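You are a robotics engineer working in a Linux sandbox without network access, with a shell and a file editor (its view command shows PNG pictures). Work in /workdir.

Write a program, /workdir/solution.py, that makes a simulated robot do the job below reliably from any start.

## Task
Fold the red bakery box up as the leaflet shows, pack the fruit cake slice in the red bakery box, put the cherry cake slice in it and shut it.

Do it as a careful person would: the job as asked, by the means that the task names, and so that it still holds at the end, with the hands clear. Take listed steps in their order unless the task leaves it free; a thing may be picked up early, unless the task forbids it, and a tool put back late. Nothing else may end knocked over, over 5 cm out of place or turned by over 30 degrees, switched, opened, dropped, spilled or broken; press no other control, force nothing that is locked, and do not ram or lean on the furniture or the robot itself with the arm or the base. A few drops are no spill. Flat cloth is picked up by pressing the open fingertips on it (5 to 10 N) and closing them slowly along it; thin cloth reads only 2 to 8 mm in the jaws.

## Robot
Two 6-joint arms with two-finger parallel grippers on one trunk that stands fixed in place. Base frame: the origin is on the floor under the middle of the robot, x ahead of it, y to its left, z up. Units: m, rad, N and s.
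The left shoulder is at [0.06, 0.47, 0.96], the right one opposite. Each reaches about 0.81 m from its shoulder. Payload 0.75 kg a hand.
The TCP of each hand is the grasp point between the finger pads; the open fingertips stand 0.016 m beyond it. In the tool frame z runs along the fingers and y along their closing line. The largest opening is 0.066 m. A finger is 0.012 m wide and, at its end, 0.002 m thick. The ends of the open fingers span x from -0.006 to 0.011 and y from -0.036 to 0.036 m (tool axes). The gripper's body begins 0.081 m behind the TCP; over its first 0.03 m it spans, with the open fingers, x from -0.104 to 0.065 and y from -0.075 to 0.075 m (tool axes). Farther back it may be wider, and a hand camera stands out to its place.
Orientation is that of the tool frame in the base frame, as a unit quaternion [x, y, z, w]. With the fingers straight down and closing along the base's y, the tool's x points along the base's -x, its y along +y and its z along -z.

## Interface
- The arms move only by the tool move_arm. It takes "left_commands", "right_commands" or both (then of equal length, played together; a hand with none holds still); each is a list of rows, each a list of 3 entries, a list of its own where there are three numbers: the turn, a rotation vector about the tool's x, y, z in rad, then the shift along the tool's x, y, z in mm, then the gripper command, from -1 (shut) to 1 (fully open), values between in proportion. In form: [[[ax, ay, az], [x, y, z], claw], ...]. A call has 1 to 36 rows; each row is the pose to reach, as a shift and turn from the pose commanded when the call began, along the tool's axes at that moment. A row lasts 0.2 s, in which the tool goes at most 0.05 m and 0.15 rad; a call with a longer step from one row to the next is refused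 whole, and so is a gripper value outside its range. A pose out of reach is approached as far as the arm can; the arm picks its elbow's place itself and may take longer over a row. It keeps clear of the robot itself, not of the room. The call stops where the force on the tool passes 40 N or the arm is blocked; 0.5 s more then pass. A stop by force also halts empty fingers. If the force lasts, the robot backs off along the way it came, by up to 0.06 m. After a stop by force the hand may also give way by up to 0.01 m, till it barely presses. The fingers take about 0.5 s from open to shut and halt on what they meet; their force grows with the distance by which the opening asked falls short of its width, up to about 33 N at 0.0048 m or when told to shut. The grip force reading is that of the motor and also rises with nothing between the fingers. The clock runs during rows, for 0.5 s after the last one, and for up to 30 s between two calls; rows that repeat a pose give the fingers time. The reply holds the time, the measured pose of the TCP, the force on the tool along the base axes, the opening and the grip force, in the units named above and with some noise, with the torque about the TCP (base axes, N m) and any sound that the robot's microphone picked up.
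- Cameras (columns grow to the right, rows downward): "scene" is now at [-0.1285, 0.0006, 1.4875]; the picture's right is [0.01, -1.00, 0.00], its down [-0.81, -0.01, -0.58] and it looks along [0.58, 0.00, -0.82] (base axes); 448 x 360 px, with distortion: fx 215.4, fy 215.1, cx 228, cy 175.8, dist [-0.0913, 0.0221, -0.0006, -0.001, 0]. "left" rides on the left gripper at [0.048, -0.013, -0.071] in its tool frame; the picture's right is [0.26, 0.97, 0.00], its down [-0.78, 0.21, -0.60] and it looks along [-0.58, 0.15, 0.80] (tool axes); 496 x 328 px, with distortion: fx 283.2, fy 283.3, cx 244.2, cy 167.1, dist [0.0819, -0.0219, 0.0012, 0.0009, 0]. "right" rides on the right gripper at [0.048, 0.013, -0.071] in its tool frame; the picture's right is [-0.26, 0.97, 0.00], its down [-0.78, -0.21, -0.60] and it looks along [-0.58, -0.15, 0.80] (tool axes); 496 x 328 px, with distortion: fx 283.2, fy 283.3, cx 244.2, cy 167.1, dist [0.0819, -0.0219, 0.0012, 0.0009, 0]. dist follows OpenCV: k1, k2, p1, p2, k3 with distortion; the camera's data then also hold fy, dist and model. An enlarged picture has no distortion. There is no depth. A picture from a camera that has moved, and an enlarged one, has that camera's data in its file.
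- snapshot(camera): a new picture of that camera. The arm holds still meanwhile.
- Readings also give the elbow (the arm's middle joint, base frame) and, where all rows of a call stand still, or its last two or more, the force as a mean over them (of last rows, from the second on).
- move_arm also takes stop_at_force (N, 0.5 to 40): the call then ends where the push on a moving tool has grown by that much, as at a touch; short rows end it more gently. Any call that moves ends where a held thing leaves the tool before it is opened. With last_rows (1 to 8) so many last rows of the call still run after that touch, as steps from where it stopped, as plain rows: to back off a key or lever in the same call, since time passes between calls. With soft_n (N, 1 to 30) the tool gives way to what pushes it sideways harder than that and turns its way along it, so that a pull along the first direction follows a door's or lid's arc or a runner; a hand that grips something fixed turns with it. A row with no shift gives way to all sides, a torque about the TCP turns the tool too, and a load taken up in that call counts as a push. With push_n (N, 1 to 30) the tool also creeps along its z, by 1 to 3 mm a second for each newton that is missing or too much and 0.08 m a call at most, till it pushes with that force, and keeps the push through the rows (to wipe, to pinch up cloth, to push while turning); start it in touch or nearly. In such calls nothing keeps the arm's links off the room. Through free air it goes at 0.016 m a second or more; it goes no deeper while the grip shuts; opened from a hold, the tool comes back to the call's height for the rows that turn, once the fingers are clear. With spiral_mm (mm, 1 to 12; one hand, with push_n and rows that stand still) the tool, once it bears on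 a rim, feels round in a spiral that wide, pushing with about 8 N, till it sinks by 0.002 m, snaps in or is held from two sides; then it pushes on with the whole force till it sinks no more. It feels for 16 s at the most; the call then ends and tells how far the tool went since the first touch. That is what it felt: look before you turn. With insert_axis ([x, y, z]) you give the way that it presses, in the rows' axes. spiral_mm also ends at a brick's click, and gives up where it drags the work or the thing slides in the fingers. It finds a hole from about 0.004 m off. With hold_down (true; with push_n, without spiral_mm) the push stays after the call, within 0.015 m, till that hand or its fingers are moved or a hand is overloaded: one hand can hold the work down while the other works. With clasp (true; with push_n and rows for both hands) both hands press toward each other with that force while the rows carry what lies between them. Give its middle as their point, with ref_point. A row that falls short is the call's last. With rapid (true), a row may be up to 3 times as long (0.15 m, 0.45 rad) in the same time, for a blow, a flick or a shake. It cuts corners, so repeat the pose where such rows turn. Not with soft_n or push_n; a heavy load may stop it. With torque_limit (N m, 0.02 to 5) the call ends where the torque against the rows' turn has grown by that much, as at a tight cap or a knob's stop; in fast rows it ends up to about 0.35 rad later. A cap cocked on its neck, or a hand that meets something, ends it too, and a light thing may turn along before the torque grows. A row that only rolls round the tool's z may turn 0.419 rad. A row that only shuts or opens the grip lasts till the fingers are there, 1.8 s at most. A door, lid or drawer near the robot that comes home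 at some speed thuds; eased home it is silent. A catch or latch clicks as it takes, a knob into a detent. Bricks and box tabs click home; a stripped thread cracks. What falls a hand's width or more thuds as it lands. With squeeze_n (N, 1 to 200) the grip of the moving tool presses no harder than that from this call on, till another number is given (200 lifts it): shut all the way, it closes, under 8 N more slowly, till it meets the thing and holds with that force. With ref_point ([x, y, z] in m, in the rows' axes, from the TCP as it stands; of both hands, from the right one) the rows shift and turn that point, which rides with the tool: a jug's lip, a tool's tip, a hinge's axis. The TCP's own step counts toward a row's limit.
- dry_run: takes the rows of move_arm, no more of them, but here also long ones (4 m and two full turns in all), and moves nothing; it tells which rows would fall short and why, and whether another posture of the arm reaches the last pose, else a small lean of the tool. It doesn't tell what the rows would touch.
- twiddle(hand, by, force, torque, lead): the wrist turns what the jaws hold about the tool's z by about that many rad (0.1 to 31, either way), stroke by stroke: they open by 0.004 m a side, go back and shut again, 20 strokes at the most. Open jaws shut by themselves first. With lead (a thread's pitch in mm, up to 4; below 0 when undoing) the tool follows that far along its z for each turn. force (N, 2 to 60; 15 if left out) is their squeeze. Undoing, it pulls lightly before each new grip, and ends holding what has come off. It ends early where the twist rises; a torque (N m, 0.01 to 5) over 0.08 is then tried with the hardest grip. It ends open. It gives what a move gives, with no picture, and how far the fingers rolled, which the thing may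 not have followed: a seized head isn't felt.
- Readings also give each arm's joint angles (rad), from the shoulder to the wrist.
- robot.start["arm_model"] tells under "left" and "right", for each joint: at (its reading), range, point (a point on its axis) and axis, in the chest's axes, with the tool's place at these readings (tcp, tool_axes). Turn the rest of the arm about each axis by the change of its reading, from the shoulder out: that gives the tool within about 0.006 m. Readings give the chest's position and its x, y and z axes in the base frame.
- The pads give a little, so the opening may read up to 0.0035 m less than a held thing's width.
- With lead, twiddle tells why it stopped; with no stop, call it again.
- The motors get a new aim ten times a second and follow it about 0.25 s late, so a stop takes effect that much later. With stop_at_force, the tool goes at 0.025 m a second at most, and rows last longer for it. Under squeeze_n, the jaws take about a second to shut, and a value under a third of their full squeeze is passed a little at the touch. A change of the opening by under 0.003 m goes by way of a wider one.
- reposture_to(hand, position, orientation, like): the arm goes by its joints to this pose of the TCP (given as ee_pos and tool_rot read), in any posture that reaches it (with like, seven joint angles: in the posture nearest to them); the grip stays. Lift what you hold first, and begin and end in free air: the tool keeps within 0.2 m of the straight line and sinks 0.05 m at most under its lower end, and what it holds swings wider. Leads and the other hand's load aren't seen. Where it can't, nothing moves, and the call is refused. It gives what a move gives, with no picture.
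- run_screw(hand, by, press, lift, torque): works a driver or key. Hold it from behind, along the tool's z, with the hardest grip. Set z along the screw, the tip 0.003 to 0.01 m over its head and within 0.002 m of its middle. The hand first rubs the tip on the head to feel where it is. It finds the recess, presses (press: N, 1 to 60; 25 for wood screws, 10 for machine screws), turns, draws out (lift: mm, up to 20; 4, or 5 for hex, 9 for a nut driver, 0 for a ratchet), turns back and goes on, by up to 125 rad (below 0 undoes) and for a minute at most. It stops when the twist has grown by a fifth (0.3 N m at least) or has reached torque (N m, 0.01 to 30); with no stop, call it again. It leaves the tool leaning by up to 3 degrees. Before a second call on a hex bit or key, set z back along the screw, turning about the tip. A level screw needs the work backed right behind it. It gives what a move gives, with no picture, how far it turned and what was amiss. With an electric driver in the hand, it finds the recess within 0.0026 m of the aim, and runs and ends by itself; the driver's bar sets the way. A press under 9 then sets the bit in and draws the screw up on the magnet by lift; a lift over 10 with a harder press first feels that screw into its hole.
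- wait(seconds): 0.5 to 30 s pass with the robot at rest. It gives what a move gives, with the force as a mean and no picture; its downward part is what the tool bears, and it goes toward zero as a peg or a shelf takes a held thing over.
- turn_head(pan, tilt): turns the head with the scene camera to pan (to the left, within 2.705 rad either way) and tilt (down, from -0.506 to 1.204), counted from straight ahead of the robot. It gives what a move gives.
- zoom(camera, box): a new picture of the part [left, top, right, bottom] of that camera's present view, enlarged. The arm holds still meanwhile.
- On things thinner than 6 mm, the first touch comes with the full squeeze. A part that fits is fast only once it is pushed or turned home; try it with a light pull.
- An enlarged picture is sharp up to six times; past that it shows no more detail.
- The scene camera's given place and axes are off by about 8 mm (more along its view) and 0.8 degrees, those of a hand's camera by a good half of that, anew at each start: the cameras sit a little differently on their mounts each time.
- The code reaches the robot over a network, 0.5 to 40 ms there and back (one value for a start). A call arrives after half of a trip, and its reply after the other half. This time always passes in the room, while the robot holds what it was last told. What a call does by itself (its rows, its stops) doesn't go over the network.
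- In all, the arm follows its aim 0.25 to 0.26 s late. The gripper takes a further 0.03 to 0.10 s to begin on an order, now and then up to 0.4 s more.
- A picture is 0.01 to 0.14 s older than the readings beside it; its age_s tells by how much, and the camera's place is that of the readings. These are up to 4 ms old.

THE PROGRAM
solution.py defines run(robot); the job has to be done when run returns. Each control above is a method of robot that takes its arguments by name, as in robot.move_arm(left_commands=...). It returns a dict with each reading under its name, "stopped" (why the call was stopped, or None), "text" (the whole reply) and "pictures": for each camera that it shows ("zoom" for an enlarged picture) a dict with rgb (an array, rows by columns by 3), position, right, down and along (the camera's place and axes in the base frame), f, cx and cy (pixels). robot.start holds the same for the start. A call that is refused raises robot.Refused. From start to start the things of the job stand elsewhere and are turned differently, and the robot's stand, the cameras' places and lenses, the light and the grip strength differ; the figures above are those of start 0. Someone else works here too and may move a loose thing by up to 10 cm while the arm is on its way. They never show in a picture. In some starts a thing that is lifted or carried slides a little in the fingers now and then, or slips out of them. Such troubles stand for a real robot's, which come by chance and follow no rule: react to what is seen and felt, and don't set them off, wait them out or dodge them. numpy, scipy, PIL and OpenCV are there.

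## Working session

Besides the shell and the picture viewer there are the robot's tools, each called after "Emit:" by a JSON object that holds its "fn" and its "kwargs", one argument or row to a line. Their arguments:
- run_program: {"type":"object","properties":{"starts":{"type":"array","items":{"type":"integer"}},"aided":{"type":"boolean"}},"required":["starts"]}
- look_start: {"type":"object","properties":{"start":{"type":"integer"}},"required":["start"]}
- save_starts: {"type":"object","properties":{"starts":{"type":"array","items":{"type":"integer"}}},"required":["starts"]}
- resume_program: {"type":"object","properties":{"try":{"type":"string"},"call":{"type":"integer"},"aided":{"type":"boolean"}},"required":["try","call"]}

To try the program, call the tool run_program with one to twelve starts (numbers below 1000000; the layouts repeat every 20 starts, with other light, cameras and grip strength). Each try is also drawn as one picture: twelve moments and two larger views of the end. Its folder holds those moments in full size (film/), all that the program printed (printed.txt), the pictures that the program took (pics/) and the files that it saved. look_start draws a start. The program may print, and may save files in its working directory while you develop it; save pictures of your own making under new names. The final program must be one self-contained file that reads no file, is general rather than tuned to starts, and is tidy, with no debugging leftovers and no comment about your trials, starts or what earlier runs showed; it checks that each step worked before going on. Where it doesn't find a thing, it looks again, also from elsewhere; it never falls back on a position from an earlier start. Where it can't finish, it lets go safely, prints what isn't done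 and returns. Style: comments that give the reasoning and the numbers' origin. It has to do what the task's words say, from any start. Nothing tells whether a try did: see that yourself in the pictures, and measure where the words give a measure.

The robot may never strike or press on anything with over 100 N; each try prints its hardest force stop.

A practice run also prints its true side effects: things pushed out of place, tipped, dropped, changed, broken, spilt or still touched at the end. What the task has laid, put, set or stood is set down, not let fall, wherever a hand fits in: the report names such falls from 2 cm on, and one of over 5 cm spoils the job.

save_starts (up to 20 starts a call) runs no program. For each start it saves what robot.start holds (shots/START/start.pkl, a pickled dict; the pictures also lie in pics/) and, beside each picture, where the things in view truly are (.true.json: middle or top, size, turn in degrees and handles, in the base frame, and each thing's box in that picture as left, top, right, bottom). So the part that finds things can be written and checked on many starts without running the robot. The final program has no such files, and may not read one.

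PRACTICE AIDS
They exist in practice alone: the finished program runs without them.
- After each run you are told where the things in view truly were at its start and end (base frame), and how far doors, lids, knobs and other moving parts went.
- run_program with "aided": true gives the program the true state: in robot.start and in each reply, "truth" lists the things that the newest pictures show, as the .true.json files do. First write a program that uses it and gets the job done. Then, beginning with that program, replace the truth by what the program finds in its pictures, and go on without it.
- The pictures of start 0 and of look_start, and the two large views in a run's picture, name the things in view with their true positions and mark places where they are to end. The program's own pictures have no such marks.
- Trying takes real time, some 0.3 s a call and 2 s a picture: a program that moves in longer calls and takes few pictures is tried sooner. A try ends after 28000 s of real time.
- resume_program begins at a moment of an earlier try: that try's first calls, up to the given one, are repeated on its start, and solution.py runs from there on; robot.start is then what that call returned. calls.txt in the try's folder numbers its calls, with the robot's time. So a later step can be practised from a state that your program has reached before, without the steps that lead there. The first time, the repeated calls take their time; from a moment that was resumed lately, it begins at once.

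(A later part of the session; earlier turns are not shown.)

```bash
cd /workdir; cat dev/model.py; cat dev/shape.py
```

```text
TABLE=0.74; CARD=3.0
def _mirror(p): return [(-x,y) for x,y in p]
def _sym(p): return p+_mirror(p)[::-1]
_side=[(76.5,-70.7),(127.8,-70.7),(127.8,70.7),(76.5,70.7)]
_fear=[(80,-70.7),(80,-130.3),(116.5,-130.3),(126.3,-111.5),(126.3,-70.7)]
_bear=[(80,70.7),(80,129.3),(116.5,129.3),(126.3,110),(126.3,70.7)]
_wing=[(72,131.5),(80,133.7),(88,138.7),(96,146.7),(104,157),(116,178),(116,239.5),(72,257)]
# name: parent, hinge point, hinge axis, outline
PANELS={'base':(None,(0,0),(1,0),_sym([(76.5,-74),(76.5,74)])),
 'sideR':('base',(76.5,0),(0,-1),_side),'sideL':('base',(-76.5,0),(0,1),_mirror(_side)),
 'fearR':('sideR',(0,-70.7),(-1,0),_fear),'fearL':('sideL',(0,-70.7),(-1,0),_mirror(_fear)),
 'bearR':('sideR',(0,70.7),(1,0),_bear),'bearL':('sideL',(0,70.7),(1,0),_mirror(_bear)),
 'front':('base',(0,-74),(-1,0),_sym([(78,-74),(78,-125.2)])),
 'top':('front',(0,-125.2),(-1,0),_sym([(74.5,-125.2),(74.5,-132)])),
 'inner':('top',(0,-132),(-1,0),_sym([(74,-132),(71.3,-181.2)])),
 'back':('base',(0,74),(1,0),_sym([(77.5,74),(77.5,125.2)])),
 'lid':('back',(0,125.2),(1,0),_sym([(72.5,125.2),(72.5,263.2)])),
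 'wingR':('lid',(72,0),(0,-1),_wing),'wingL':('lid',(-72,0),(0,1),_mirror(_wing)),
 'flap':('lid',(0,263.2),(1,0),_sym([(68,263.2),(56.5,307)]))}
NAMES=list(PANELS); HINGES=NAMES[1:]
TRUE={'sideR':'right side','sideL':'left side','fearR':'right front ear','fearL':'left front ear','bearR':'right back ear','bearL':'left back ear','front':'front wall','top':'wall top','inner':'inner wall','back':'back wall','lid':'lid','wingR':'right lid wing','wingL':'left lid wing','flap':'lid flap'}
def panel_frames(ang):
    """flat coordinates (mm, z=0 mid card) -> box frame (mm, z=0 table)"""
    F={'base':(np.eye(3),np.array([0,0,CARD/2]))}
    for n in HINGES:
        par,pt,ax,_=PANELS[n]; R,t=F[par]; a=np.radians(ang.get(n,0)); Q=Rx(a*ax[0]) if ax[0] else Ry(a*ax[1]); o=np.array([*pt,0.])
        F[n]=(R@Q,t+R@(o-Q@o))
    return F
def _inside(poly,xy,margin=0.):
    p=np.array(poly,float); e=np.roll(p,-1,0)-p; n=np.c_[e[:,1],-e[:,0]]/np.linalg.norm(e,axis=1)[:,None]
    n*=np.sign(((p-p.mean(0))*n).sum(1))[:,None]
    return (xy@n.T-(p*n).sum(1)).max(-1)<margin
def _edge_samples(step=4.):
    S=[]
    for i,n in enumerate(NAMES):
        p=np.array(PANELS[n][3],float)
        for a,b in zip(p,np.roll(p,-1,0)):
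            L=np.linalg.norm(b-a); t=(b-a)/L; o=np.array([t[1],-t[0]]); o*=np.sign(o@(a-p.mean(0)))
            k=max(1,int(L/step))
            for s in (np.arange(k)+.5)/k:
                x=a+(b-a)*s
                if any(_inside(PANELS[m][3],x+o*.8,.01) for m in NAMES if m!=n): continue
                if n=='inner' and o[1]<-.9 and 24<abs(x[0])<61:
                    if not 27<abs(x[0])<58: continue
                    x=x+o*3
                if n=='base': continue
                S.append([i,*x,*o])
    for sx in (1,-1):
        for x in np.arange(27,59,4.): S+= [[0,sx*x,-66.2,0,-1],[0,sx*x,-70.2,0,1]]
        S+=[[0,sx*24,-68.2,sx,0],[0,sx*60.5,-68.2,-sx,0]]*2
    return np.array(S)
EDGES=_edge_samples()
def redness(rgb):
    f=cv2.GaussianBlur(rgb.astype(np.float32),(0,0),.7)
    return (f[...,0]-.5*(f[...,1]+f[...,2]))
def cam_in(c,R,t):
    """camera c seen from a frame (R,t in m), in mm"""
    d=dict(c); d['position']=R.T@(np.array(c['position'])-t)*1000
    for k in ('right','down','along'): d[k]=R.T@np.array(c[k])
    return d
def edge_points(ang,eye,rows=EDGES,side=None):
    F=panel_frames(ang); idx=rows[:,0].astype(int)
    R=np.array([F[n][0] for n in NAMES])[idx]; t=np.array([F[n][1] for n in NAMES])[idx]
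    P=R[:,:,0]*rows[:,1:2]+R[:,:,1]*rows[:,2:3]+t; N=R[:,:,2]
    facing=((eye-P)*N).sum(1)/np.linalg.norm(eye-P,axis=1)
    if side is None: side=np.sign(facing)
    return P+N*side[:,None]*CARD/2,R[:,:,0]*rows[:,3:4]+R[:,:,1]*rows[:,4:5],N,facing
def hidden(ang,eye,P,own,margin=1.):
    F=panel_frames(ang); out=np.zeros(len(P),bool)
    for i,n in enumerate(NAMES):
        R,t=F[n]; e=R.T@(eye-t); q=(P-t)@R; s=e[2]/(e[2]-q[:,2]+1e-9)
        out|=(own!=i)&(s>0)&(q[:,2]*np.sign(e[2])<0)&_inside(PANELS[n][3],e[:2]+(q[:,:2]-e[:2])*s[:,None],margin)
    return out
def moved(c,d,about):
    """camera turned by d[3:] (rad) about a point and shifted by d[:3]"""
    Q=rm(d[3:]); o=dict(c); o['position']=about+Q@(c['position']-about)+d[:3]
    for k in ('right','down','along'): o[k]=Q@c[k]
    return o
def draw(c,ang,rgb=None,sc=2):
    im=cv2.resize(c['rgb'] if rgb is None else rgb,None,fx=sc,fy=sc,interpolation=cv2.INTER_CUBIC)
    P,O,N,f=edge_points(ang,c['position']); v=~hidden(ang,c['position'],P,EDGES[:,0])&((P-c['position'])@c['along']>20)
    for u in (project(c,P[v])+.5)*sc-.5:
        if np.abs(u).max()<5000: cv2.circle(im,(int(round(u[0])),int(round(u[1]))),1,(0,255,0),-1)
    return im
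def find_edges(c,ang,red,bad,reach):
    eye=c['position']; P,O,N,facing=edge_points(ang,eye)
    ok=(np.abs(facing)>.15)&((P-eye)@c['along']>25)&~hidden(ang,eye,P,EDGES[:,0])
    u=project(c,P); T=np.cross(N,O); t=project(c,P+T*.5)-u; n=np.c_[t[:,1],-t[:,0]]; n/=np.linalg.norm(n,axis=1)[:,None]+1e-9
    n*=np.sign((n*(project(c,P+O*.5)-u)).sum(1))[:,None]
    H,W=red.shape; ok&=(u[:,0]>2)&(u[:,0]<W-3)&(u[:,1]>2)&(u[:,1]<H-3)
    i=np.flatnonzero(ok)
    if len(i)==0: return i,u[i],n[i],facing[i]
    s=np.arange(-reach-2,reach+2.01,.5); g=(u[i,None]+n[i,None]*s[None,:,None]).astype(np.float32)
    prof=cv2.remap(red,g[...,0],g[...,1],cv2.INTER_LINEAR,borderMode=cv2.BORDER_REPLICATE); b=cv2.remap(bad,g[...,0],g[...,1],cv2.INTER_NEAREST,borderValue=1)
    lvl=np.percentile(prof.max(1),70)
    drop=(prof[:,:-6]-prof[:,6:])/(prof[:,:-6]+.25*lvl); drop[(b[:,:-6]+b[:,6:])>0]=0; s=s[3:-3]
    drop=np.where(prof[:,:-6]>.3*lvl,drop,0)
    k=np.argmax(np.minimum(drop,.6)*(1-.4*np.abs(s)/reach),1); r=np.arange(len(i))
    grad=(prof[:,2:-4]-prof[:,4:-2]); w=np.maximum(grad,0)**2*(np.abs(np.arange(len(s))-k[:,None])<=4)
    at=(w*s).sum(1)/(w.sum(1)+1e-6); good=drop[r,k]>.25
    return i[good],(u[i]+n[i]*at[:,None])[good],n[i][good],np.sign(facing[i][good])
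def finger_mask(rgb):
    f=cv2.GaussianBlur(rgb.astype(np.float32),(0,0),1); m=((f.max(2)<.5*np.percentile(f.max(2),85))&(f[...,0]<1.5*f[...,1]+8)).astype(np.uint8)
    m=cv2.morphologyEx(m,cv2.MORPH_OPEN,np.ones((7,7),np.uint8))
    return cv2.dilate(m,np.ones((9,9),np.uint8))
def fit(c,ang,about,prior,free={},reaches=(30,20,12,8,5,3,3)):
    red=redness(c['rgb']); bad=finger_mask(c['rgb']); names=list(free); x=np.zeros(6+len(names)); sig=np.r_[prior,[free[n] for n in names]]
    st=lambda x:(moved(c,x[:6],about),{**ang,**{n:ang.get(n,0)+x[6+j] for j,n in enumerate(names)}})
    eps=np.r_[[.05]*3,[2e-4]*3,[.05]*len(names)]
    for reach in reaches:
        cc,a=st(x); i,uv,n,side=find_edges(cc,a,red,bad,reach)
        if len(i)<8: return cc,a,x,None
        def res(x):
            cc,a=st(x); return ((project(cc,edge_points(a,cc['position'],EDGES[i],side)[0])-uv)*n).sum(1)
        r=res(x); J=np.column_stack([(res(x+np.eye(len(x))[j]*eps[j])-r)/eps[j] for j in range(len(x))]); d=np.zeros(len(x))
        for k in range(8):
            e=r+J@d; sc=max(.7,reach/3*.8**k); w=1/(1+(e/sc)**2)**2/(2*sc)**2
            A=J.T@(J*w[:,None])+np.diag(sig**-2.); d=-np.linalg.solve(A,J.T@(w*r)+x/sig**2)
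        x=x+d
    e=res(x); cc,a=st(x)
    return cc,a,x,dict(n=len(i),inl=int((np.abs(e)<1.5).sum()),rms=float(np.sqrt(np.median(e**2))),sd=np.sqrt(np.diag(np.linalg.inv(A))),i=i,e=e)
TIPX=3.3; TIPZ=16.
def finger_edges(w):
    P=[];D=[];O=[]
    for s in (1,-1):
        y=w/2
        for u in np.linspace(2,30,12):
            P.append([8.25+.2*u,s*(y+1.8+.42*u),15.9-u]); D.append([.2,s*.42,-1]); O.append([1,0,.3])
            P.append([-1.65-.35*u,s*(y-.1+.1*u),15.9-u]); D.append([-.35,s*.1,-1]); O.append([0,-s,0])
        for x in np.linspace(.3,6.3,6): P.append([x,s*(y-.1),15.9]); D.append([1,0,0]); O.append([0,-s,0])
    return np.array(P),np.array(D),np.array(O)
def fit_mount(c,w):
    """c: hand camera in the tool frame (mm); w: opening in mm"""
    P,D,O=finger_edges(w); g=cv2.GaussianBlur(c['rgb'].astype(np.float32).max(2),(0,0),.7); g=np.log(g+15); x=np.zeros(6); sig=np.array([4,4,4,.005,.005,.005]); eps=[.05]*3+[2e-4]*3
    pr=lambda x,P:project(moved(c,x,c['position']),P)
    for reach in (40,25,15,8,4,3,3):
        u=pr(x,P); t=pr(x,P+D*.3)-u; n=np.c_[t[:,1],-t[:,0]]; n/=np.linalg.norm(n,axis=1)[:,None]; n*=np.sign((n*(pr(x,P+O*.3)-u)).sum(1))[:,None]
        s=np.arange(-reach,reach+.01,.5); q=(u[:,None]+n[:,None]*s[None,:,None]).astype(np.float32)
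        prof=cv2.remap(g,q[...,0],q[...,1],cv2.INTER_LINEAR,borderMode=cv2.BORDER_REPLICATE); gr=prof[:,2:]-prof[:,:-2]; k=gr.argmax(1); s=s[1:-1]
        lin=np.exp(prof); wt=np.maximum(lin[:,2:]-lin[:,:-2],0)**2*(np.abs(np.arange(len(s))-k[:,None])<=4); r=-(wt*s).sum(1)/(wt.sum(1)+1e-9)
        ok=(gr.max(1)>.1)&(u[:,0]>5)&(u[:,0]<g.shape[1]-6)&(u[:,1]<g.shape[0]-6)
        J=np.column_stack([((pr(x+np.eye(6)[j]*eps[j],P)-u)*n).sum(1)/eps[j] for j in range(6)]); d=np.zeros(6)
        for k in range(8):
            e=r+J@d; sc=max(.6,reach/2*.75**k); wgt=ok/(1+(e/sc)**2)**2/sc**2
            d=-np.linalg.solve(J.T@(J*wgt[:,None])+np.diag(sig**-2.),J.T@(wgt*r)+x/sig**2)
        x=x+d
    return moved(c,x,c['position']),x,float((ok&(np.abs(r+J@d)<1)).mean())
def cam_out(c,R,t):
    d=dict(c); d['position']=R@c['position']/1000+t
    for k in ('right','down','along'): d[k]=R@c[k]
    return d
def cam_R(c): return np.column_stack([c['right'],c['down'],c['along']])
def _slab(x0,x1,y0,y1,z0,z1,r):
    """spheres (x, y, z, radius) that fill a block, mm"""
    ax=lambda a,b:np.linspace(a+r,b-r,int(np.ceil((b-a-2*r)/(1.3*r)))+1) if b-a>2*r else [(a+b)/2]
    return [(x,y,z,r) for x in ax(x0,x1) for y in ax(y0,y1) for z in ax(z0,z1)]
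def _corners(x0,x1,y0,y1,z0,z1,r=5):
    return [(x,y,z,r) for x in (x0+r,x1-r) for y in (y0+r,y1-r) for z in (z0+r,z1-r)]
RAIL=(-33,28,-70,70,-98,-64); MOTOR=(-33,30,-36,36,-135,-95); MOUNT=(-106,-55,-24,24,-134,-82)
BODY=np.array(_slab(*RAIL,16)+_corners(*RAIL)+_slab(*MOTOR,20)+_slab(*MOUNT,18)+_corners(*MOUNT)+[(-45,0,-112,12),(54,0,-78,19)]+[(0,0,z,28) for z in (-150,-175,-200)],float)
def finger_spheres(w):
    S=[]
    for s in (1,-1):
        for u in (1.5,6,12,20,30,42,55,68):
            t=min(1.9+.32*u,20); r=t/2; xa,xb=8.3+.2*u,-1.7-.35*u
            for x in np.linspace(xb+r,xa-r,3): S.append((x,s*(w/2+.1*u+r),16-u,r))
    return np.array(S)
```

```bash
cd /workdir; cat dev/core.py
```

```text
HANDS=('left','right')
I_BOX=slice(0,3); I_ANG=slice(3,17); I_SCENE=slice(17,23); I_ARM={'left':slice(23,45),'right':slice(45,67)}
ARM_SD=np.r_[.015,.02,.025,.045,.045,.045, 9,9,7, .008,.008,.008, .002,.004,.02,.02, 1.5,1.5,1.5,.009,.009,.009]
class World:
    def __init__(s,x,y,yaw):
        s.x=np.zeros(67); s.x[:3]=x,y,yaw
        s.P=np.diag(np.r_[10,10,.05,np.full(14,.3),[7,7,7,.011,.011,.011],ARM_SD,ARM_SD]**2); s.mount={}
    def box(s,x=None):
        x=s.x if x is None else x
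        return Rz(x[2]),np.array([x[0]/1000,x[1]/1000,TABLE])
    def ang(s,x=None): return dict(zip(HINGES,(s.x if x is None else x)[I_ANG]))
    def expect(s,name,a=None,sd=5.):
        i=3+HINGES.index(name); s.P[i,:]=0; s.P[:,i]=0; s.P[i,i]=sd**2
        if a is not None: s.x[i]=a
    def shake(s,mm,rad=None):
        s.P[I_BOX,I_BOX]+=np.diag([mm,mm,mm/120 if rad is None else rad])**2
    def travelled(s,h,dq):
        i=np.arange(I_ARM[h].stop-6,I_ARM[h].stop); rho=np.exp(-dq/1.5)
        s.x[i]*=rho; s.P[i,:]*=rho; s.P[:,i]*=rho; s.P[i,i]+=(1-rho**2)*ARM_SD[-6:]**2
    def true(s,h,q,x=None):
        a=(s.x if x is None else x)[I_ARM[h]]; g=grav(h,q); g[1:3]-=[5,3]
        p,R=fk(h,q+a[:6]+np.r_[0,a[12:16]*g[1:5],0])
        return p+(a[6:9]+a[16:19])/1000,rm(a[9:12]+a[19:22])@R
    def roughly(s,h,p,R):
        a=s.x[I_ARM[h]]
        return ik(h,p-(a[6:9]+a[16:19])/1000,rm(-a[9:12]-a[19:22])@R)-a[:6]
    def joints(s,h,p,R,near):
        q=s.roughly(h,p,R)
        if not np.abs(q-near).max()<1.5: q=near
        for k in range(8):
            tp,tR=s.true(h,q); e=np.r_[p-tp,rv(R@tR.T)*.2]
            if np.abs(e).max()<1e-4: return q
            J=jac(h,q)*np.array([1,1,1,.2,.2,.2])[:,None]; q=q+np.clip(np.linalg.solve(J.T@J+1e-6*np.eye(6),J.T@e),-.3,.3)
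        return q if np.abs(e).max()<2e-3 else None
    def felt(s,h,q,point,z,sd=.7):
        """a point of the tool (mm) is known to be z mm above the table"""
        def height(x): p,R=s.true(h,q,x); return (p[2]-TABLE)*1000+R[2]@point
        e=np.sqrt(np.diag(s.P))*.01; z0=height(s.x); H=np.zeros(len(s.x))
        for j in np.arange(len(s.x))[I_ARM[h]]: H[j]=(height(s.x+np.eye(len(H))[j]*e[j])-z0)/e[j]
        v=H@s.P@H+sd**2; log('felt',h,round(z0-z,1),'sd',round(np.sqrt(v),1))
        if abs(z0-z)>3*np.sqrt(v)+2: return False
        K=s.P@H/v; s.x=s.x+K*(z-z0); s.P=s.P-np.outer(K,K)*v
        return True
    def camera(s,name,c,q,x=None):
        x=s.x if x is None else x
        if name=='scene':
            d=x[I_SCENE]; c={**c,**{k:np.array(c[k]) for k in ('position','right','down','along')}}
            c=moved(c,np.r_[d[:3]/1000,d[3:]],c['position'])
        else:
            p,R=s.true(name,q,x); c={**c,**cam_out(s.mount[name],R,p)}
        return cam_in(c,*s.box(x))
    def fit(s,name,c,q=None,reaches=(12,8,5,3,3),commit=True):
        red=redness(c['rgb']); bad=finger_mask(c['rgb']); c0=s.camera(name,c,q); R0_=cam_R(c0)
        def par(x):
            k=s.camera(name,c,q,x); return np.r_[k['position']-c0['position'],rv(cam_R(k)@R0_.T)*100,x[I_ANG]]
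        sd=np.sqrt(np.diag(s.P)); H=np.zeros((20,67)); H[6:,I_ANG]=np.eye(14); p0=par(s.x)
        for j in np.r_[np.arange(67)[I_BOX],np.arange(67)[I_SCENE if name=='scene' else I_ARM[name]]]:
            x=s.x.copy(); x[j]+=sd[j]*.01; H[:,j]=(par(x)-p0)/(sd[j]*.01)
        S=H@s.P@H.T+1e-6*np.eye(20); L=np.linalg.cholesky(S); K=s.P@H.T@np.linalg.inv(L).T; z=np.zeros(20)
        for reach in reaches:
            x=s.x+K@z; cc=s.camera(name,c,q,x); a=s.ang(x); i,uv,n,side=find_edges(cc,a,red,bad,reach)
            if len(i)<8: return None
            def res(d):
                k=moved(cc,np.r_[d[:3],d[3:6]/100],cc['position']); b={m:a[m]+d[6+j] for j,m in enumerate(HINGES)}
                return ((project(k,edge_points(b,k['position'],EDGES[i],side)[0])-uv)*n).sum(1)
            r=res(np.zeros(20)); J=np.column_stack([(res(e*.02)-r)/.02 for e in np.eye(20)])@L; d=np.zeros(20)
            for k in range(8):
                e=r+J@d; sc=max(.8,reach/2*.8**k); w=1/(1+(e/sc)**2)**2/(2*sc)**2
                A=J.T@(J*w[:,None])+np.eye(20); d=-np.linalg.solve(A,J.T@(w*r)+z)
            z=z+d
        good=np.abs(r+J@d)<1.5; x=s.x+K@z
        info=dict(n=len(i),inl=int(good.sum()),z=float(np.linalg.norm(z)),seen={m:int((good&(EDGES[i,0]==j)).sum()) for j,m in enumerate(NAMES)},x=x,P=s.P-K@(np.eye(20)-np.linalg.inv(A))@K.T)
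        if commit: s.x,s.P=info['x'],info['P']
        return info

def friction(h,q):
    g=grav(h,q)
    return np.array([0,2+3*g[1],4,14*g[3],6*g[4],0])/1000,np.array([2.5,8+1.65*abs(g[1]),8,2.5,3.5,2.5])/1000
STIFF=np.array([125,450,400,30,100,30.])
class Stuck(Exception): pass
class Rig:
    def __init__(s,robot,world):
        s.robot=robot; s.w=world; s.plan=Planner(world); s.r=robot.start; s.cmd={}; s.q={}; s.dir={h:np.zeros(6) for h in HANDS}; s.claw={h:1. for h in HANDS}; s.sounds=[]; s.aimq={}; s.goal={}; s.last={}; s.holder=None; s.load={h:np.zeros(3) for h in HANDS}; s.calls=0; s.scene={k:v for k,v in robot.start['pictures']['scene'].items() if k!='rgb'}
        for h in HANDS: s.q[h]=s.read(h); s.cmd[h]=fk(h,s.q[h]-friction(h,s.q[h])[0])
    def read(s,h):
        q=qread(s.r,h); p,R=meas(s.r,h); fp,fR=fk(h,q); J=jac(h,q); W=np.diag([1/.0002]*3+[1/.002]*3)**2
        return q+np.linalg.solve(J.T@W@J+np.eye(6)/.001**2,J.T@W@np.r_[p-fp,rv(R@fR.T)])
    def took(s,r):
        s.r=r; s.calls+=1
        for h in HANDS:
            q=s.read(h); s.w.travelled(h,np.linalg.norm(q-s.q[h])); s.q[h]=q
        for l in r['text'].split('\n'):
            if any(k in l for k in ('sound','click','thud','heard')): s.sounds.append(l); log('SOUND',l)
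            if 'out of reach' in l or 'would meet' in l or l.startswith('stopped'): log('!!',l)
    def pose(s,h):
        """true fingertip pose in the box frame (mm)"""
        p,R=s.w.true(h,s.q[h]); Rb,tb=s.w.box()
        return Rb.T@(p+R@TIP/1000-tb)*1000,Rb.T@R
    def solve(s,h,p,R,near=None):
        Rb,tb=s.w.box(); R=Rb@R; q=s.w.joints(h,tb+(Rb@p-R@TIP)/1000,R,s.q[h] if near is None else near)
        if q is None or (q<QLO+.02).any() or (q>QHI-.02).any() or q[2]<.3: raise Stuck(f'{h} hand cannot reach {p} {q}')
        return q
    def jump(s,h,q):
        p,R=fk(h,q-friction(h,q)[0]); q0=s.q[h]
        r=s.robot.reposture_to(hand=h,position=p.tolist(),orientation=Rot.from_matrix(R).as_quat().tolist(),like=q7(h,q))
        s.cmd[h]=(p,R); s.dir[h]=np.zeros(6); s.took(r); s.aimq[h]=q; s.goal.pop(h,None); s.load[h]=np.zeros(3)
    def play(s,paths,still=None,**opt):
        """paths: hand -> list of (joints, claw)"""
        n=max(map(len,paths.values())); C={}; s.last={}
        for h,path in paths.items():
            path=path+[path[-1]]*(n-len(path)); C[h]=[]; last=s.aimq.get(h,s.q[h])
            for i,(q,claw,F) in enumerate(path):
                bend=jac(h,q)[:3].T@(s.w.box()[0]@F)/STIFF; s.load[h]=F
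                if still and still[i][0]>0: bend[1]=max(bend[1],0)
                q=q+bend
                s.dir[h]=np.clip(s.dir[h]+(q-last)/.002,-1,1); last=q; sag,fr=friction(h,q)
                if still: s.dir[h][1:3]=still[i]
                C[h].append((*fk(h,q-sag+fr*s.dir[h]),claw))
            s.aimq[h]=last
        seq={h:[] for h in C}; prev={h:(*s.cmd[h],s.claw[h]) for h in C}
        for i in range(n):
            k=int(max(max(np.linalg.norm(C[h][i][0]-prev[h][0])/.048,np.linalg.norm(rv(C[h][i][1]@prev[h][1].T))/.145) for h in C))+1
            for h in C:
                (p0,Ra,_),(p1,Rb,g)=prev[h],C[h][i]; prev[h]=C[h][i]
                seq[h]+=[(p0+(p1-p0)*(j+1)/k,rm(rv(Rb@Ra.T)*(j+1)/k)@Ra,g) for j in range(k)]
        for i in range(0,len(seq[h]),36):
            kw={}
            for h in seq:
                p0,Ra=s.cmd[h]; part=seq[h][i:i+36]
                kw[h+'_commands']=[[rv(Ra.T@R).tolist(),(Ra.T@(p-p0)*1000).tolist(),float(g)] for p,R,g in part]
                s.cmd[h]=part[-1][:2]; s.claw[h]=part[-1][2]
            s.took(s.robot.move_arm(**kw,**opt))
            if s.r['stopped'] or 'out of reach' in s.r['text']:
                for h in HANDS: s.jump(h,s.q[h])
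                s.press=0
                return False
        return True
    def path(s,h,points,step=12.,turn=.1):
        """points: (p,R,claw) in the box frame; straight lines between them"""
        p0,Ra=s.goal.get(h) or s.pose(h); q=s.q[h]; g0=s.claw[h]; F0=s.load[h]; out=[]
        for p,R,g,F in points:
            p=np.asarray(p,float); R=Ra if R is None else R; g=g0 if g is None else g; w=rv(R@Ra.T); F=np.zeros(3) if F is None else np.array(F,float)
            k=int(max(np.linalg.norm(p-p0)/step,np.linalg.norm(w)/turn,np.linalg.norm(F-F0)/6))+1
            for t in (np.arange(k)+1)/k:
                q=s.solve(h,p0+(p-p0)*t,rm(w*t)@Ra,q); out.append((q,g0+(g-g0)*t,F0+(F-F0)*t))
            p0,Ra,g0,F0=p,R,g,F
        s.goal[h]=(p0,Ra)
        return out
    def go(s,h,*points,step=12.,turn=.1,**opt):
        return s.play({h:s.path(h,[(tuple(p)+(None,)*3)[:4] for p in points],step,turn)},**opt)
    def follow(s,ways,step=20.,turn=.13,**opt):
        """ways: hand -> waypoints; the hands pass their waypoints together"""
        paths={h:[] for h in ways}
        for pts in zip(*ways.values()):
            pts={h:(w.p,w.R,w.claw,w.F) for h,w in zip(ways,pts)}; k=max(s.steps(h,pt,step,turn) for h,pt in pts.items())
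            for h,pt in pts.items(): paths[h]+=s.leg(h,pt,k,paths[h][-1][0] if paths[h] else s.q[h])
        return s.play(paths,**opt)
    def creep(s,h,q,steps,shoulder,**opt):
        """steps: (shift of the tip from joints q, force, claw); the elbow stays still, the shoulder goes down (1) or up (-1)"""
        Rb=s.w.box()[0]; path=[]; w=np.array([1,shoulder<0,0,.3,1,0]); n=2+(shoulder<0); q=q+[0,s.sunk*(shoulder>0),0,0,0,0]
        def tip(q): p,R=fk(h,q); return p+R@TIP/1000
        p0=tip(q)
        for d,F,claw in steps:
            for k in range(3):
                _,_,ax,pt=chain(h,q); q=q+w*(np.linalg.pinv(np.cross(ax,tip(q)-pt).T[:n]*w)@(p0+Rb@d/1000-tip(q))[:n])
            path.append((q,claw,np.array(F,float)))
        s.goal.pop(h,None)
        return s.play({h:path},[(shoulder,0)]*len(path),**opt)
    def start(s,h): return (*(s.goal.get(h) or s.pose(h)),s.claw[h],s.load[h])[:4] if h not in s.last else s.last[h]
    def steps(s,h,pt,step,turn):
        p0,Ra,g0,F0=s.start(h); p,R,g,F=pt; F=np.zeros(3) if F is None else F
        return int(max(np.linalg.norm(p-p0)/step,np.linalg.norm(rv(R@Ra.T))/turn,np.linalg.norm(F-F0)/8))+1
    def leg(s,h,pt,k,q):
        p0,Ra,g0,F0=s.start(h); p,R,g,F=pt; F=np.zeros(3) if F is None else np.array(F,float); w=rv(R@Ra.T); out=[]
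        for t in (np.arange(k)+1)/k:
            q=s.solve(h,p0+(p-p0)*t,rm(w*t)@Ra,q); out.append((q,g0+(g-g0)*t,F0+(F-F0)*t))
        s.last[h]=(p,R,g,F); s.goal[h]=(p,R)
        return out
    def travel(s,goals):
        """goals: hand -> (joints, claw), through free air"""
        P=s.plan; now={h:(s.aimq.get(h,s.q[h]),s.claw[h]) for h in HANDS}; other=dict(zip(HANDS,HANDS[::-1])); hs=list(goals)
        orders=[[(h,goals[h]) for h in o] for o in (hs,hs[::-1])]
        orders+=[[(o[1][0],(HOME[o[1][0]],o[1][1][1]))]+o for o in orders if len(o)==2]
        for order in orders:
            at=dict(now); legs=[]
            for h,(q,claw) in order:
                qs=P.route(h,at[h][0],q,(at[h][1],claw),P.spheres(other[h],*at[other[h]]))
                if qs is None: break
                legs.append({h:[(x,claw,np.zeros(3)) for x in qs[1:]]}); at[h]=(q,claw)
            else: break
        else: raise Stuck('no free way for the arms')
        if len(legs)==2:
            both={**legs[0],**legs[1]}; n=max(map(len,both.values()))
            if all(between(*[P.spheres(h,*v[min(i,len(v)-1)][:2]) for h,v in both.items()])>20 for i in range(n)): legs=[both]
        for leg in legs:
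            for h in leg: s.goal.pop(h,None)
            if not s.play(leg): raise Stuck('an arm was stopped on its way')
    def ready(s,*opts):
        s.travel({o.h:(s.solve(o.h,o.ways[0].p,o.ways[0].R,o.qs[0]),o.ways[0].claw) for o in opts})
    def touched(s,h,z,claw=-1):
        R=s.pose(h)[1]; P=finger_points(width(claw)); return s.w.felt(h,s.q[h],TIP+P[np.argmin(P@R[2])],z)
    def grip(s,h,claw,**opt):
        s.took(s.robot.move_arm(**{h+'_commands':[[[0,0,0],[0,0,0],claw]]},**opt)); s.claw[h]=claw
    def calibrate(s,h,c,r):
        p,R=meas(r,h); m,x,ok=fit_mount(cam_in(c,R,p),r[h+'_grip_width']*1000)
        s.w.mount[h]={k:m[k] for k in ('position','right','down','along')}; return ok
    def look(s,name,tag='',**kw):
        if name=='scene':
            c=s.scene
            u,v=project(s.w.camera('scene',c,None),kw.pop('at',[0,50,20])); k=kw.pop('half',60)
            u=np.clip(u,k,447-k); v=np.clip(v,k*.8,359-k*.8)
            r=s.robot.zoom(camera='scene',box=[int(u-k),int(v-k*.8),int(u+k),int(v+k*.8)]); c=r['pictures']['zoom']
        else: r=s.robot.snapshot(camera=name); c=r['pictures'][name]
        if kw.pop('mount',0): log('mount',s.calibrate(name,c,s.r))
        q=s.q.get(name); DBG['views'].append((tag,name,c,q,s.w.x.copy(),s.w.P.copy(),r.get('truth')))
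        info=s.w.fit(name,c,q,**kw); debug_view(s,name,c,q,info,tag,r)
        return info
TIP=np.array([TIPX,0,TIPZ])
def aim(az,tilt,roll=0.):
    """tool pointing down, leaning by tilt towards azimuth az; roll 0: fingers close across the lean, camera underneath"""
    a=np.radians(az); t=np.radians(tilt); d=np.array([np.cos(a),np.sin(a),0])
    return frame(d*np.sin(t)+[0,0,-np.cos(t)],[-d[1],d[0],0])@Rz(np.radians(roll))
```

```bash
cd /workdir; cat dev/plan.py; cat dev/steps.py
```

```text
from itertools import product, islice, repeat
from collections import namedtuple
from scipy.spatial.distance import cdist
Way=namedtuple('Way','p R claw F ang touch',defaults=(None,None,None,()))
UPV=np.array([0,0,1.])
def _halfplanes(poly):
    p=np.array(poly,float); e=np.roll(p,-1,0)-p; n=np.c_[e[:,1],-e[:,0]]/np.linalg.norm(e,axis=1)[:,None]
    n*=np.sign(((p-p.mean(0))*n).sum(1))[:,None]
    return n.T,(p*n).sum(1)
RIMS={n:_halfplanes(PANELS[n][3]) for n in NAMES}
_FR={}
def frames(ang):
    key=tuple(round(ang.get(n,0),1) for n in HINGES)
    if key not in _FR: _FR[key]=panel_frames(ang)
    return _FR[key]
def width(claw): return 33+33*claw
def claw_for(w): return w/33-1
_FS={}
def hand_spheres(claw):
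    k=round(width(claw))
    if k not in _FS:
        S=np.vstack([finger_spheres(k),BODY]); S[:,:3]-=TIP; _FS[k]=S
    return _FS[k]
NF=len(finger_spheres(0))
def finger_points(w):
    u=np.arange(0,64,2.)
    return np.vstack([np.c_[x,s*(w/2+y),-u] for s in (1,-1) for x in (5+.2*u,-5-.35*u) for y in (.1*u,1.85+.42*u)])
SHUT=finger_points(0)
def on_panel(ang,name,x,y,z=0.):
    R,t=frames(ang)[name]; return R@[x,y,z]+t
def touching(ang,name,x,y,R,pts=SHUT):
    """tip place at which the fingers just touch the outer face of a panel"""
    Q,t=frames(ang)[name]; q=pts@(Q.T@R).T+[x,y,0]; n,d=RIMS[name]; q=q[(q[:,:2]@n-d).max(1)<0]
    return Q@[x,y,-CARD/2-(q[:,2].max() if len(q) else 0)]+t
def orientations(tilts=(0,12,24,36,46),azs=range(0,360,30),rolls=range(0,360,30)):
    return [aim(a,t,r-a) for t in tilts for a in (azs if t else [0]) for r in rolls]
def tilt_of(R): return np.degrees(np.arccos(np.clip(-R[2,2],-1,1)))
HOME={'left':np.array([-.25,-.2,1.65,0,1.55,0]),'right':np.array([.25,-.2,1.65,0,1.55,0])}
KEY=np.array([(-2,54,-81,16),(-2,-54,-81,16),(0,0,-115,28),(-86,0,-108,20),(54,0,-78,19),(0,0,-175,28),(0,0,-40,12)],float)-[*TIP,0]
class Option:
    def __init__(s,cost,h,ways,qs,keys): s.cost,s.h,s.ways,s.qs,s.keys,s.S,s.gap=cost,h,ways,qs,keys,None,99.
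def between(S,T): return (cdist(S[:,:3],T[:,:3])-S[:,3:]-T[:,3]).min()
class Planner:
    def __init__(s,world): s.w=world; s.blocks=[]
    def spheres(s,h,q,claw,p=None,R=None):
        Rb,tb=s.w.box()
        if p is None:
            p,R=s.w.true(h,q); p=Rb.T@(p+R@TIP/1000-tb)*1000; R=Rb.T@R
        H=hand_spheres(claw); e=Rb.T@(SH[h]+Rz(q[0])@Ry(q[1])@[.06,0,.3]-tb)*1000; w=p-R[:,2]*216
        return np.vstack([np.c_[H[:,:3]@R.T+p,H[:,3]],np.c_[w+np.outer(np.linspace(.1,1,8),e-w),np.full(8,30.)]])
    def gap(s,S,ang,touch=(),why=False):
        """least clearance (mm); fingers may touch what is named in touch"""
        Rb,tb=s.w.box(); B=S[:,:3]@Rb.T+tb*1000; r=S[:,3]; G={}
        G['trunk']=(np.hypot(np.maximum(B[:,0]-180,0),np.maximum(B[:,2]-833,0))-r).min()-12
        G['table']=(S[NF:,2]-r[NF:]).min()
        if 'table' not in touch: G['table']=min(G['table'],(S[:NF,2]-r[:NF]).min()+6)
        for name,c,Q,half in s.blocks:
            k=NF if name in touch else 0
            G[name]=(np.linalg.norm(np.maximum(np.abs((B[k:]-c)@Q)-half,0),axis=1)-r[k:]).min()
        for n,(R,t) in frames(ang).items():
            if R[2,2]>.9999 and t[2]<2: continue
            q=(S[:,:3]-t)@R; N,d=RIMS[n]; g=np.hypot(np.maximum((q[:,:2]@N-d).max(1),0),q[:,2])-CARD/2-r
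            G[n]=g[NF:].min() if n in touch else min(g[NF:].min(),g[:NF].min()+3)
        return min((v,k) for k,v in G.items()) if why else min(G.values())
    def options(s,hands,plans,eyes=1.):
        """plans: (cost, ways); returns those within an arm's reach, the best first"""
        groups={}; out=[]; Rb,tb=s.w.box(); rim=edge_points(s.w.ang(),UPV*500)[0][::4]
        for plan in plans: groups.setdefault(len(plan[1]),[]).append(plan)
        for group,h in product(groups.values(),hands):
            P=np.array([[w.p for w in ways] for _,ways in group]); R=np.array([[w.R for w in ways] for _,ways in group])
            Q=s.w.roughly(h,tb+(P-R@TIP)@Rb.T/1000,Rb@R)
            ok=((Q>np.maximum(QLO+.12,[-9,-9,.5,-2.3,.25,-9]))&(Q<np.minimum(QHI-.12,[9,9,9,2.3,9,9]))).all((1,2))&(np.abs(np.diff(Q,axis=1)).max((1,2))<2.2)
            cost=np.array([c for c,_ in group])+4*np.maximum(0,.85-Q[...,2].min(1))+3*np.maximum(0,.6-Q[...,4].min(1))+.3*np.abs(Q[...,3]).max(1)+.12*np.abs(Q[...,5]).max(1)
            for i in np.flatnonzero(ok):
                if eyes and h in s.w.mount:
                    m=s.w.mount[h]; V=(rim-P[i,1])@R[i,1]+TIP-m['position']; z=V@m['along']; x,y=V@m['right']/z,V@m['down']/z
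                    cost[i]+=eyes*2*np.exp(-(np.minimum(1,150/np.abs(z))*((z>30)&(np.abs(x)<.8)&(y>-.55)&(y<.25))).sum()/10)
                out.append(Option(cost[i],h,group[i][1],Q[i],KEY[:,:3]@R[i].transpose(0,2,1)+P[i][:,None]))
        return sorted(out,key=lambda o:o.cost)
    def clear(s,o):
        """whether an option keeps clear of the room and the box; a narrow passage adds to its cost"""
        if o.S is None:
            o.S=[]
            for w,q in zip(o.ways[::-1],o.qs[::-1]):
                o.S.insert(0,s.spheres(o.h,q,w.claw,w.p,w.R)); o.gap=min(o.gap,s.gap(o.S[0],w.ang,w.touch))
                if o.gap<3: break
            o.cost+=.25*max(0,14-o.gap)
        return o.gap>=3
    def best(s,A,keep=12):
        return sorted(islice(filter(s.clear,A),keep),key=lambda o:o.cost)
    def pair(s,A,B,together=False,least=8.,limit=np.inf):
        """the best two options of different hands that keep clear of each other; the second one stands still unless they move together"""
        best=None; crowd=lambda gap:.12*np.maximum(0,25-gap)
        for h in HANDS:
            others=[b for b in B if b.h!=h]
            if not others: continue
            keys=np.array([b.keys if together else b.keys[-1:] for b in others]); costs=np.array([b.cost for b in others])
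            for a in s.best((a for a in A if a.h==h),40):
                if a.cost+costs[0]>limit: break
                rough=np.min([cdist(keys[:,k*together].reshape(-1,3),at).reshape(len(others),len(KEY),-1)-KEY[:,3:]-KEY[:,3] for k,at in enumerate(a.keys)],axis=(0,2,3))
                bound=a.cost+costs+crowd(rough-8); tries=0
                for j in np.argsort(np.where(rough>least+6,bound,np.inf)):
                    b=others[j]
                    if rough[j]<=least+6 or bound[j]>limit or tries>25: break
                    if not s.clear(b): continue
                    tries+=1; gap=min(between(S,T) for S,T in zip(a.S,b.S if together else repeat(b.S[-1]))); cost=a.cost+b.cost+crowd(gap)
                    if gap>=least and cost<limit: best,limit,s.room=(a,b),cost-.05,gap
        if not best: raise Stuck(f'no room for both hands ({len(A)}, {len(B)} options)')
        s.cost=limit; log('pair cost %.1f gap %.0f'%(limit,s.room),[(o.h,float(round(o.cost,1)),round(o.gap),describe(o.ways[1].R),o.ways[2].p.round().tolist()) for o in best],len(A),len(B))
        return best
    def line(s,h,qs):
        out=[qs[0]]
        for a,b in zip(qs,qs[1:]):
            (p,R),(p1,R1)=fk(h,a),fk(h,b); k=int(max(np.linalg.norm(p1-p)/.04,np.linalg.norm(rv(R1@R.T))/.135,np.abs(b-a).max()/.15))+1
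            out+=[a+(b-a)*(i+1)/k for i in range(k)]
        return out
    def route(s,h,a,b,claws,other):
        ang=s.w.ang(); up=lambda q,d:q-np.array([0,d,0,0,0,0])
        def gap(q,claw):
            S=s.spheres(h,q,claw); return min(s.gap(S,ang),between(S,other)-5)
        ends=gap(a,claws[0]),gap(b,claws[1])
        if between(s.spheres(h,b,claws[1]),other)<6: return None
        for via in ([],[up(b,.15)],[up(a,.15),up(b,.15)],[up(a,.3),up(b,.3)],[up(a,.5),up(b,.5)],[up(a,.2),HOME[h],up(b,.2)],[up(a,.5),HOME[h],up(b,.5)]):
            qs=s.line(h,[a]+via+[b]); n=len(qs)
            if all(min(gap(q,c) for c in set(claws))>min(20,ends[0]-2+4*i,ends[1]-2+4*(n-1-i)) for i,q in list(enumerate(qs))[1:-1]): return qs
def describe(R):
    az=np.degrees(np.arctan2(R[1,2],R[0,2])); t=tilt_of(R); M=aim(az,t).T@R
    return int(round(az)),int(round(t)),int(round(np.degrees(np.arctan2(M[1,0],M[0,0]))))
SPRING=28.
def family(name): return (name,)+tuple(m for n in HINGES if PANELS[n][0]==name for m in family(n))
def bent(ang,name,a): return {**ang,'top':a/2,'inner':a/2} if name=='inner' else {**ang,name:a}
def push_plans(name,xy,states,rest,touch=()):
    """the fingertip pushes on the outer face of an upright panel"""
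    def W(R,a,back=0.,out=0.): return Way(touching(a,name,*xy,R)-frames(a)[name][0][:,2]*back-R[:,2]*out,R,-1,None,a,(name,)+touch)
    for R in orientations():
        lean=[frames(a)[name][0][:,2]@R[:,2] for a in (states[0],states[-1])]
        if lean[0]>-.62 and lean[1]>-.45:
            yield 2*max(0,.2-lean[1])+tilt_of(R)/40,[W(R,states[0],14,60),W(R,states[0],12)]+[W(R,a) for a in states]+[W(R,rest,8),W(R,rest,12,55)]
def pinch_plans(name,xy,inward,states,slants,open_mm=30.,touch=()):
    """the fingers pinch a panel at xy and turn with it through the given states"""
    g=claw_for(open_mm)
    for slant in slants:
        for flip in (1,-1):
            T=frame(Rz(np.radians(slant))@[*inward,0],[0,0,flip])
            def W(a,claw,out=0.): R=frames(a)[name][0]@T; return Way(on_panel(a,name,*xy)-R[:,2]*out,R,claw,None,a,(name,)+touch)
            yield abs(slant)/40,[W(states[0],g,65),W(states[0],g)]+[W(a,-1) for a in states]+[W(states[-1],g),W(states[-1],g,50)]
def hold_plans(spots,states,walls=()):
    """shut fingers press on the floor of the box, or the jaws take one of its walls"""
    for R in orientations():
        z=CARD-(SHUT@R.T)[:,2].min()
        for cost,(x,y) in spots:
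            p=np.array([x,y,z]); yield cost+tilt_of(R)/40,[Way(p-R[:,2]*out,R,-1,None,states[0],('table',)) for out in (70,12)]+[Way(p,R,-1,None,a,('table',)) for a in states]
    for name,along,slant,flip in product(walls,(0,-25,25,-50,50),range(-40,41,10),(1,-1)):
        p,n=(np.array([along,-70.6,29]),[0,flip,0]) if name=='front' else (np.array([76.5*(1 if name=='sideR' else -1),along,27]),[flip,0,0])
        R=frame(-UPV,n)@Ry(np.radians(slant)); g=claw_for(36); touch=(name,'top','inner','fearL','fearR') if name=='front' else (name,)
        yield .1+abs(slant)/40+abs(along)/150,[Way(p-R[:,2]*65,R,g,None,states[0],touch),Way(p,R,g,None,states[0],touch)]+[Way(p,R,-1,None,a,touch) for a in states]
def roll_plans(ang,xs=(0,)):
    """one finger rolls the inner wall over and down while the other backs the front wall from outside"""
    rel=ang['top']+ang['inner']; st=lambda f,r:{**bent(ang,'inner',r),'front':f}; touch=('front','top','inner','fearL','fearR')
    for x in xs:
        for slant in (-30,-20,-10,0,10,20,30):
            for flip in (1,-1):
                def W(a,lean,w=None,back=0.,up=0.):
                    R=Rx(np.radians(lean))@Ry(-np.radians(slant))@frame([0,0,-1],[0,flip,0]); y=R[:,1]*flip; L=on_panel(a,'inner',x,-160,-CARD/2)+[0,-back,up]
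                    w=(L[1]+75.5)/y[1] if w is None else w
                    return Way(L-y*w/2,R,claw_for(w),None,a,touch)
                a0=st(ang['front'],rel); end=st(90,180)
                yield abs(slant)/30+abs(x)/30,[W(a0,20,42,22,50),W(a0,20,42,18),W(st(80,rel+15),20,42,2),W(st(90,max(65,rel+22)),20,42),W(st(90,100),20),W(st(90,120),18),W(st(90,140),14),W(st(90,160),7),W(end,0),W(end,0,30,-10),W(end,0,30,-10,55)]
def span(a,b,n): return [{k:a.get(k,0)+(b.get(k,0)-a.get(k,0))*t for k in {*a,*b}} for t in np.linspace(0,1,n)]
BASE_SPOTS=[(0,(0,0)),(.2,(35,0)),(.2,(-35,0)),(.2,(0,35)),(.2,(0,-35))]+[(.4,(x,y)) for x in (-38,38) for y in (-38,38)]
def bear(s,opts,press):
    F={o.h:press for o in opts}; s.press=press
    for k in range(3):
        s.follow({o.h:[o.ways[2]._replace(F=-UPV*F[o.h])] for o in opts})
        for o in opts: tr(s,f'held {F[o.h]:.0f}',o.h)
        short={h:press-s.r[h+'_ft_force'][2] for h in F}
        if max(short.values())<3: break
        F={h:F[h]+np.clip(short[h]*1.2,-5,10) for h in F}
    for o in opts: s.touched(o.h,CARD)
    return F
def drag_plans(ang,spots,goal):
    for cost,spot in spots:
        a=np.array([*spot,0.]); at=lambda t:Rz(goal[2]*t)@a+np.array([*goal[:2],0])*t
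        for R in orientations(rolls=range(0,360,45)):
            z=UPV*(CARD-(SHUT@R.T)[:,2].min()); W=lambda t,out=0.:Way(at(t)+z-R[:,2]*out,R,-1,None,ang,('table',))
            yield cost+tilt_of(R)/40,[W(0,60),W(0,12),W(0),W(.33),W(.67),W(1),W(1,12),W(1,60)]
def drag(s,to):
    let_go(s); ang=s.w.ang(); P=s.plan; x=s.w.x[:3].copy(); goal=np.r_[(Rz(-x[2])@np.r_[to[:2]-x[:2],0])[:2],to[2]-x[2]]
    A=P.options(['left'],drag_plans(ang,[(0,(0,150)),(.2,(35,150)),(.4,(0,100)),(.6,(40,60))],goal),eyes=.3); B=P.options(['right'],drag_plans(ang,[(0,(0,-40)),(.1,(-40,-40))],goal),eyes=.3)
    opts=P.pair(A,B,True); s.ready(*opts); s.follow({o.h:o.ways[1:2] for o in opts}); F=bear(s,opts,15)
    pull={o.h:unit(o.ways[5].p-o.ways[2].p)*4 for o in opts}; before=np.array([s.pose(o.h)[0] for o in opts])
    s.follow({o.h:[w._replace(F=pull[o.h]-UPV*F[o.h]) for w in o.ways[2:6]]+[o.ways[5]._replace(F=-UPV*F[o.h])] for o in opts},step=10)
    for o in opts: tr(s,f'dragged {o.ways[5].p}',o.h)
    after=np.array([s.pose(o.h)[0] for o in opts]); s.follow({o.h:o.ways[5:] for o in opts})
    u,v=before[1]-before[0],after[1]-after[0]; turn=np.arctan2(u[0]*v[1]-u[1]*v[0],u[:2]@v[:2])
    s.w.x[:2]+=(Rz(x[2])@(after.mean(0)-Rz(turn)@before.mean(0)))[:2]; s.w.x[2]+=turn; s.w.shake(8,.05); s.goal.clear()
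    for n in ('scene',)+HANDS: s.look(n,reaches=(30,20,12,8,5,3,3))
def let_go(s):
    if s.holder:
        o=s.holder; s.holder=None; s.follow({o.h:[o.ways[2],o.ways[1],o.ways[0]]})
def prepare(s,plans,press=15.,spots=BASE_SPOTS,hands=HANDS,walls=()):
    """chooses the working hand and the holding one, holds the box down and brings the worker to its first waypoint"""
    P=s.plan; A=P.options(hands,plans)
    if not A: raise Stuck('out of reach')
    st=[x.ang for x in A[0].ways]; st=[st[0],st[len(st)//2],st[-3],st[-1]]; B=P.options(HANDS,hold_plans(spots,st,walls),0); o=s.holder
    if o and (o.ways[2].touch[0] in walls or any(np.abs(o.ways[2].p[:2]-x).max()<1 for _,x in spots)):
        B=P.options([o.h],[(-1.5,o.ways[:2]+[o.ways[2]._replace(ang=x) for x in st])],0)+B
    a,b=P.pair(A,B)
    if o and b.ways[1] is o.ways[1]: s.ready(a)
    else: let_go(s); s.ready(a,b); s.look(a.h); s.look(b.h)
    if s.holder is None or s.press==0:
        if b.ways[2].touch[0]=='table': s.follow({b.h:[b.ways[1]]}); bear(s,[b],press)
        else: s.follow({b.h:[b.ways[1]]}); s.grip(b.h,-1); s.follow({b.h:[b.ways[2]._replace(F=-UPV*8)]}); s.press=8; tr(s,'pinched',b.h)
        s.holder=b; s.w.shake(3,.02)
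    s.look(a.h)
    return a
def done(s,a):
    s.w.shake(5,.03); sync(s); s.look(a.h,reaches=(25,15,8,5,3,3))
def do(s,a,i,j,**k):
    ok=s.follow({a.h:a.ways[i:j]},**k); tr(s,f'{i}:{j} aim {a.ways[i:j][-1].p}',a.h); return ok
def shift_box(s,v): s.w.x[:2]+=(Rz(s.w.x[2])@v)[:2]
def land(s,h,way):
    free=s.r[h+'_ft_force'][2]
    for k in range(1,6):
        s.follow({h:[way._replace(p=way.p-UPV*1.8*k)]},step=5)
        if s.r[h+'_ft_force'][2]>max(free,3)+3: break
    s.touched(h,0,way.claw)
def simple(s,plans,**k):
    a=prepare(s,plans,**k); do(s,a,1,2); do(s,a,2,-2); do(s,a,-2,None); done(s,a)
def fold(s,name,top):
    a=s.w.ang(); return span(a,{**a,name:top},6),{**a,name:top-SPRING}
def survey(s):
    def views(h,spot):
        for R in orientations((0,15,30)):
            m=s.w.mount[h]; ray=R@unit(m['along']-.15*m['down'])
            if ray[2]<-.75: p=np.array([*spot,0])-ray*230-R@(m['position']-TIP); yield tilt_of(R)/30,[Way(p,R,1,None,s.w.ang())]*3
    for k,spots in enumerate((((20,90),(0,-70)),((60,-20),(-60,-30)))):
        A,B=s.plan.pair(*[s.plan.options([h],views(h,x),0) for h,x in zip(HANDS,spots)],True,40)
        s.ready(A,B)
        for h in HANDS: s.look(h,reaches=(35,25,15,8,5,3,3) if k==0 else (15,8,5,3,3),mount=k==0)
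    s.look('scene',reaches=(20,12,8,5,3,3))
```

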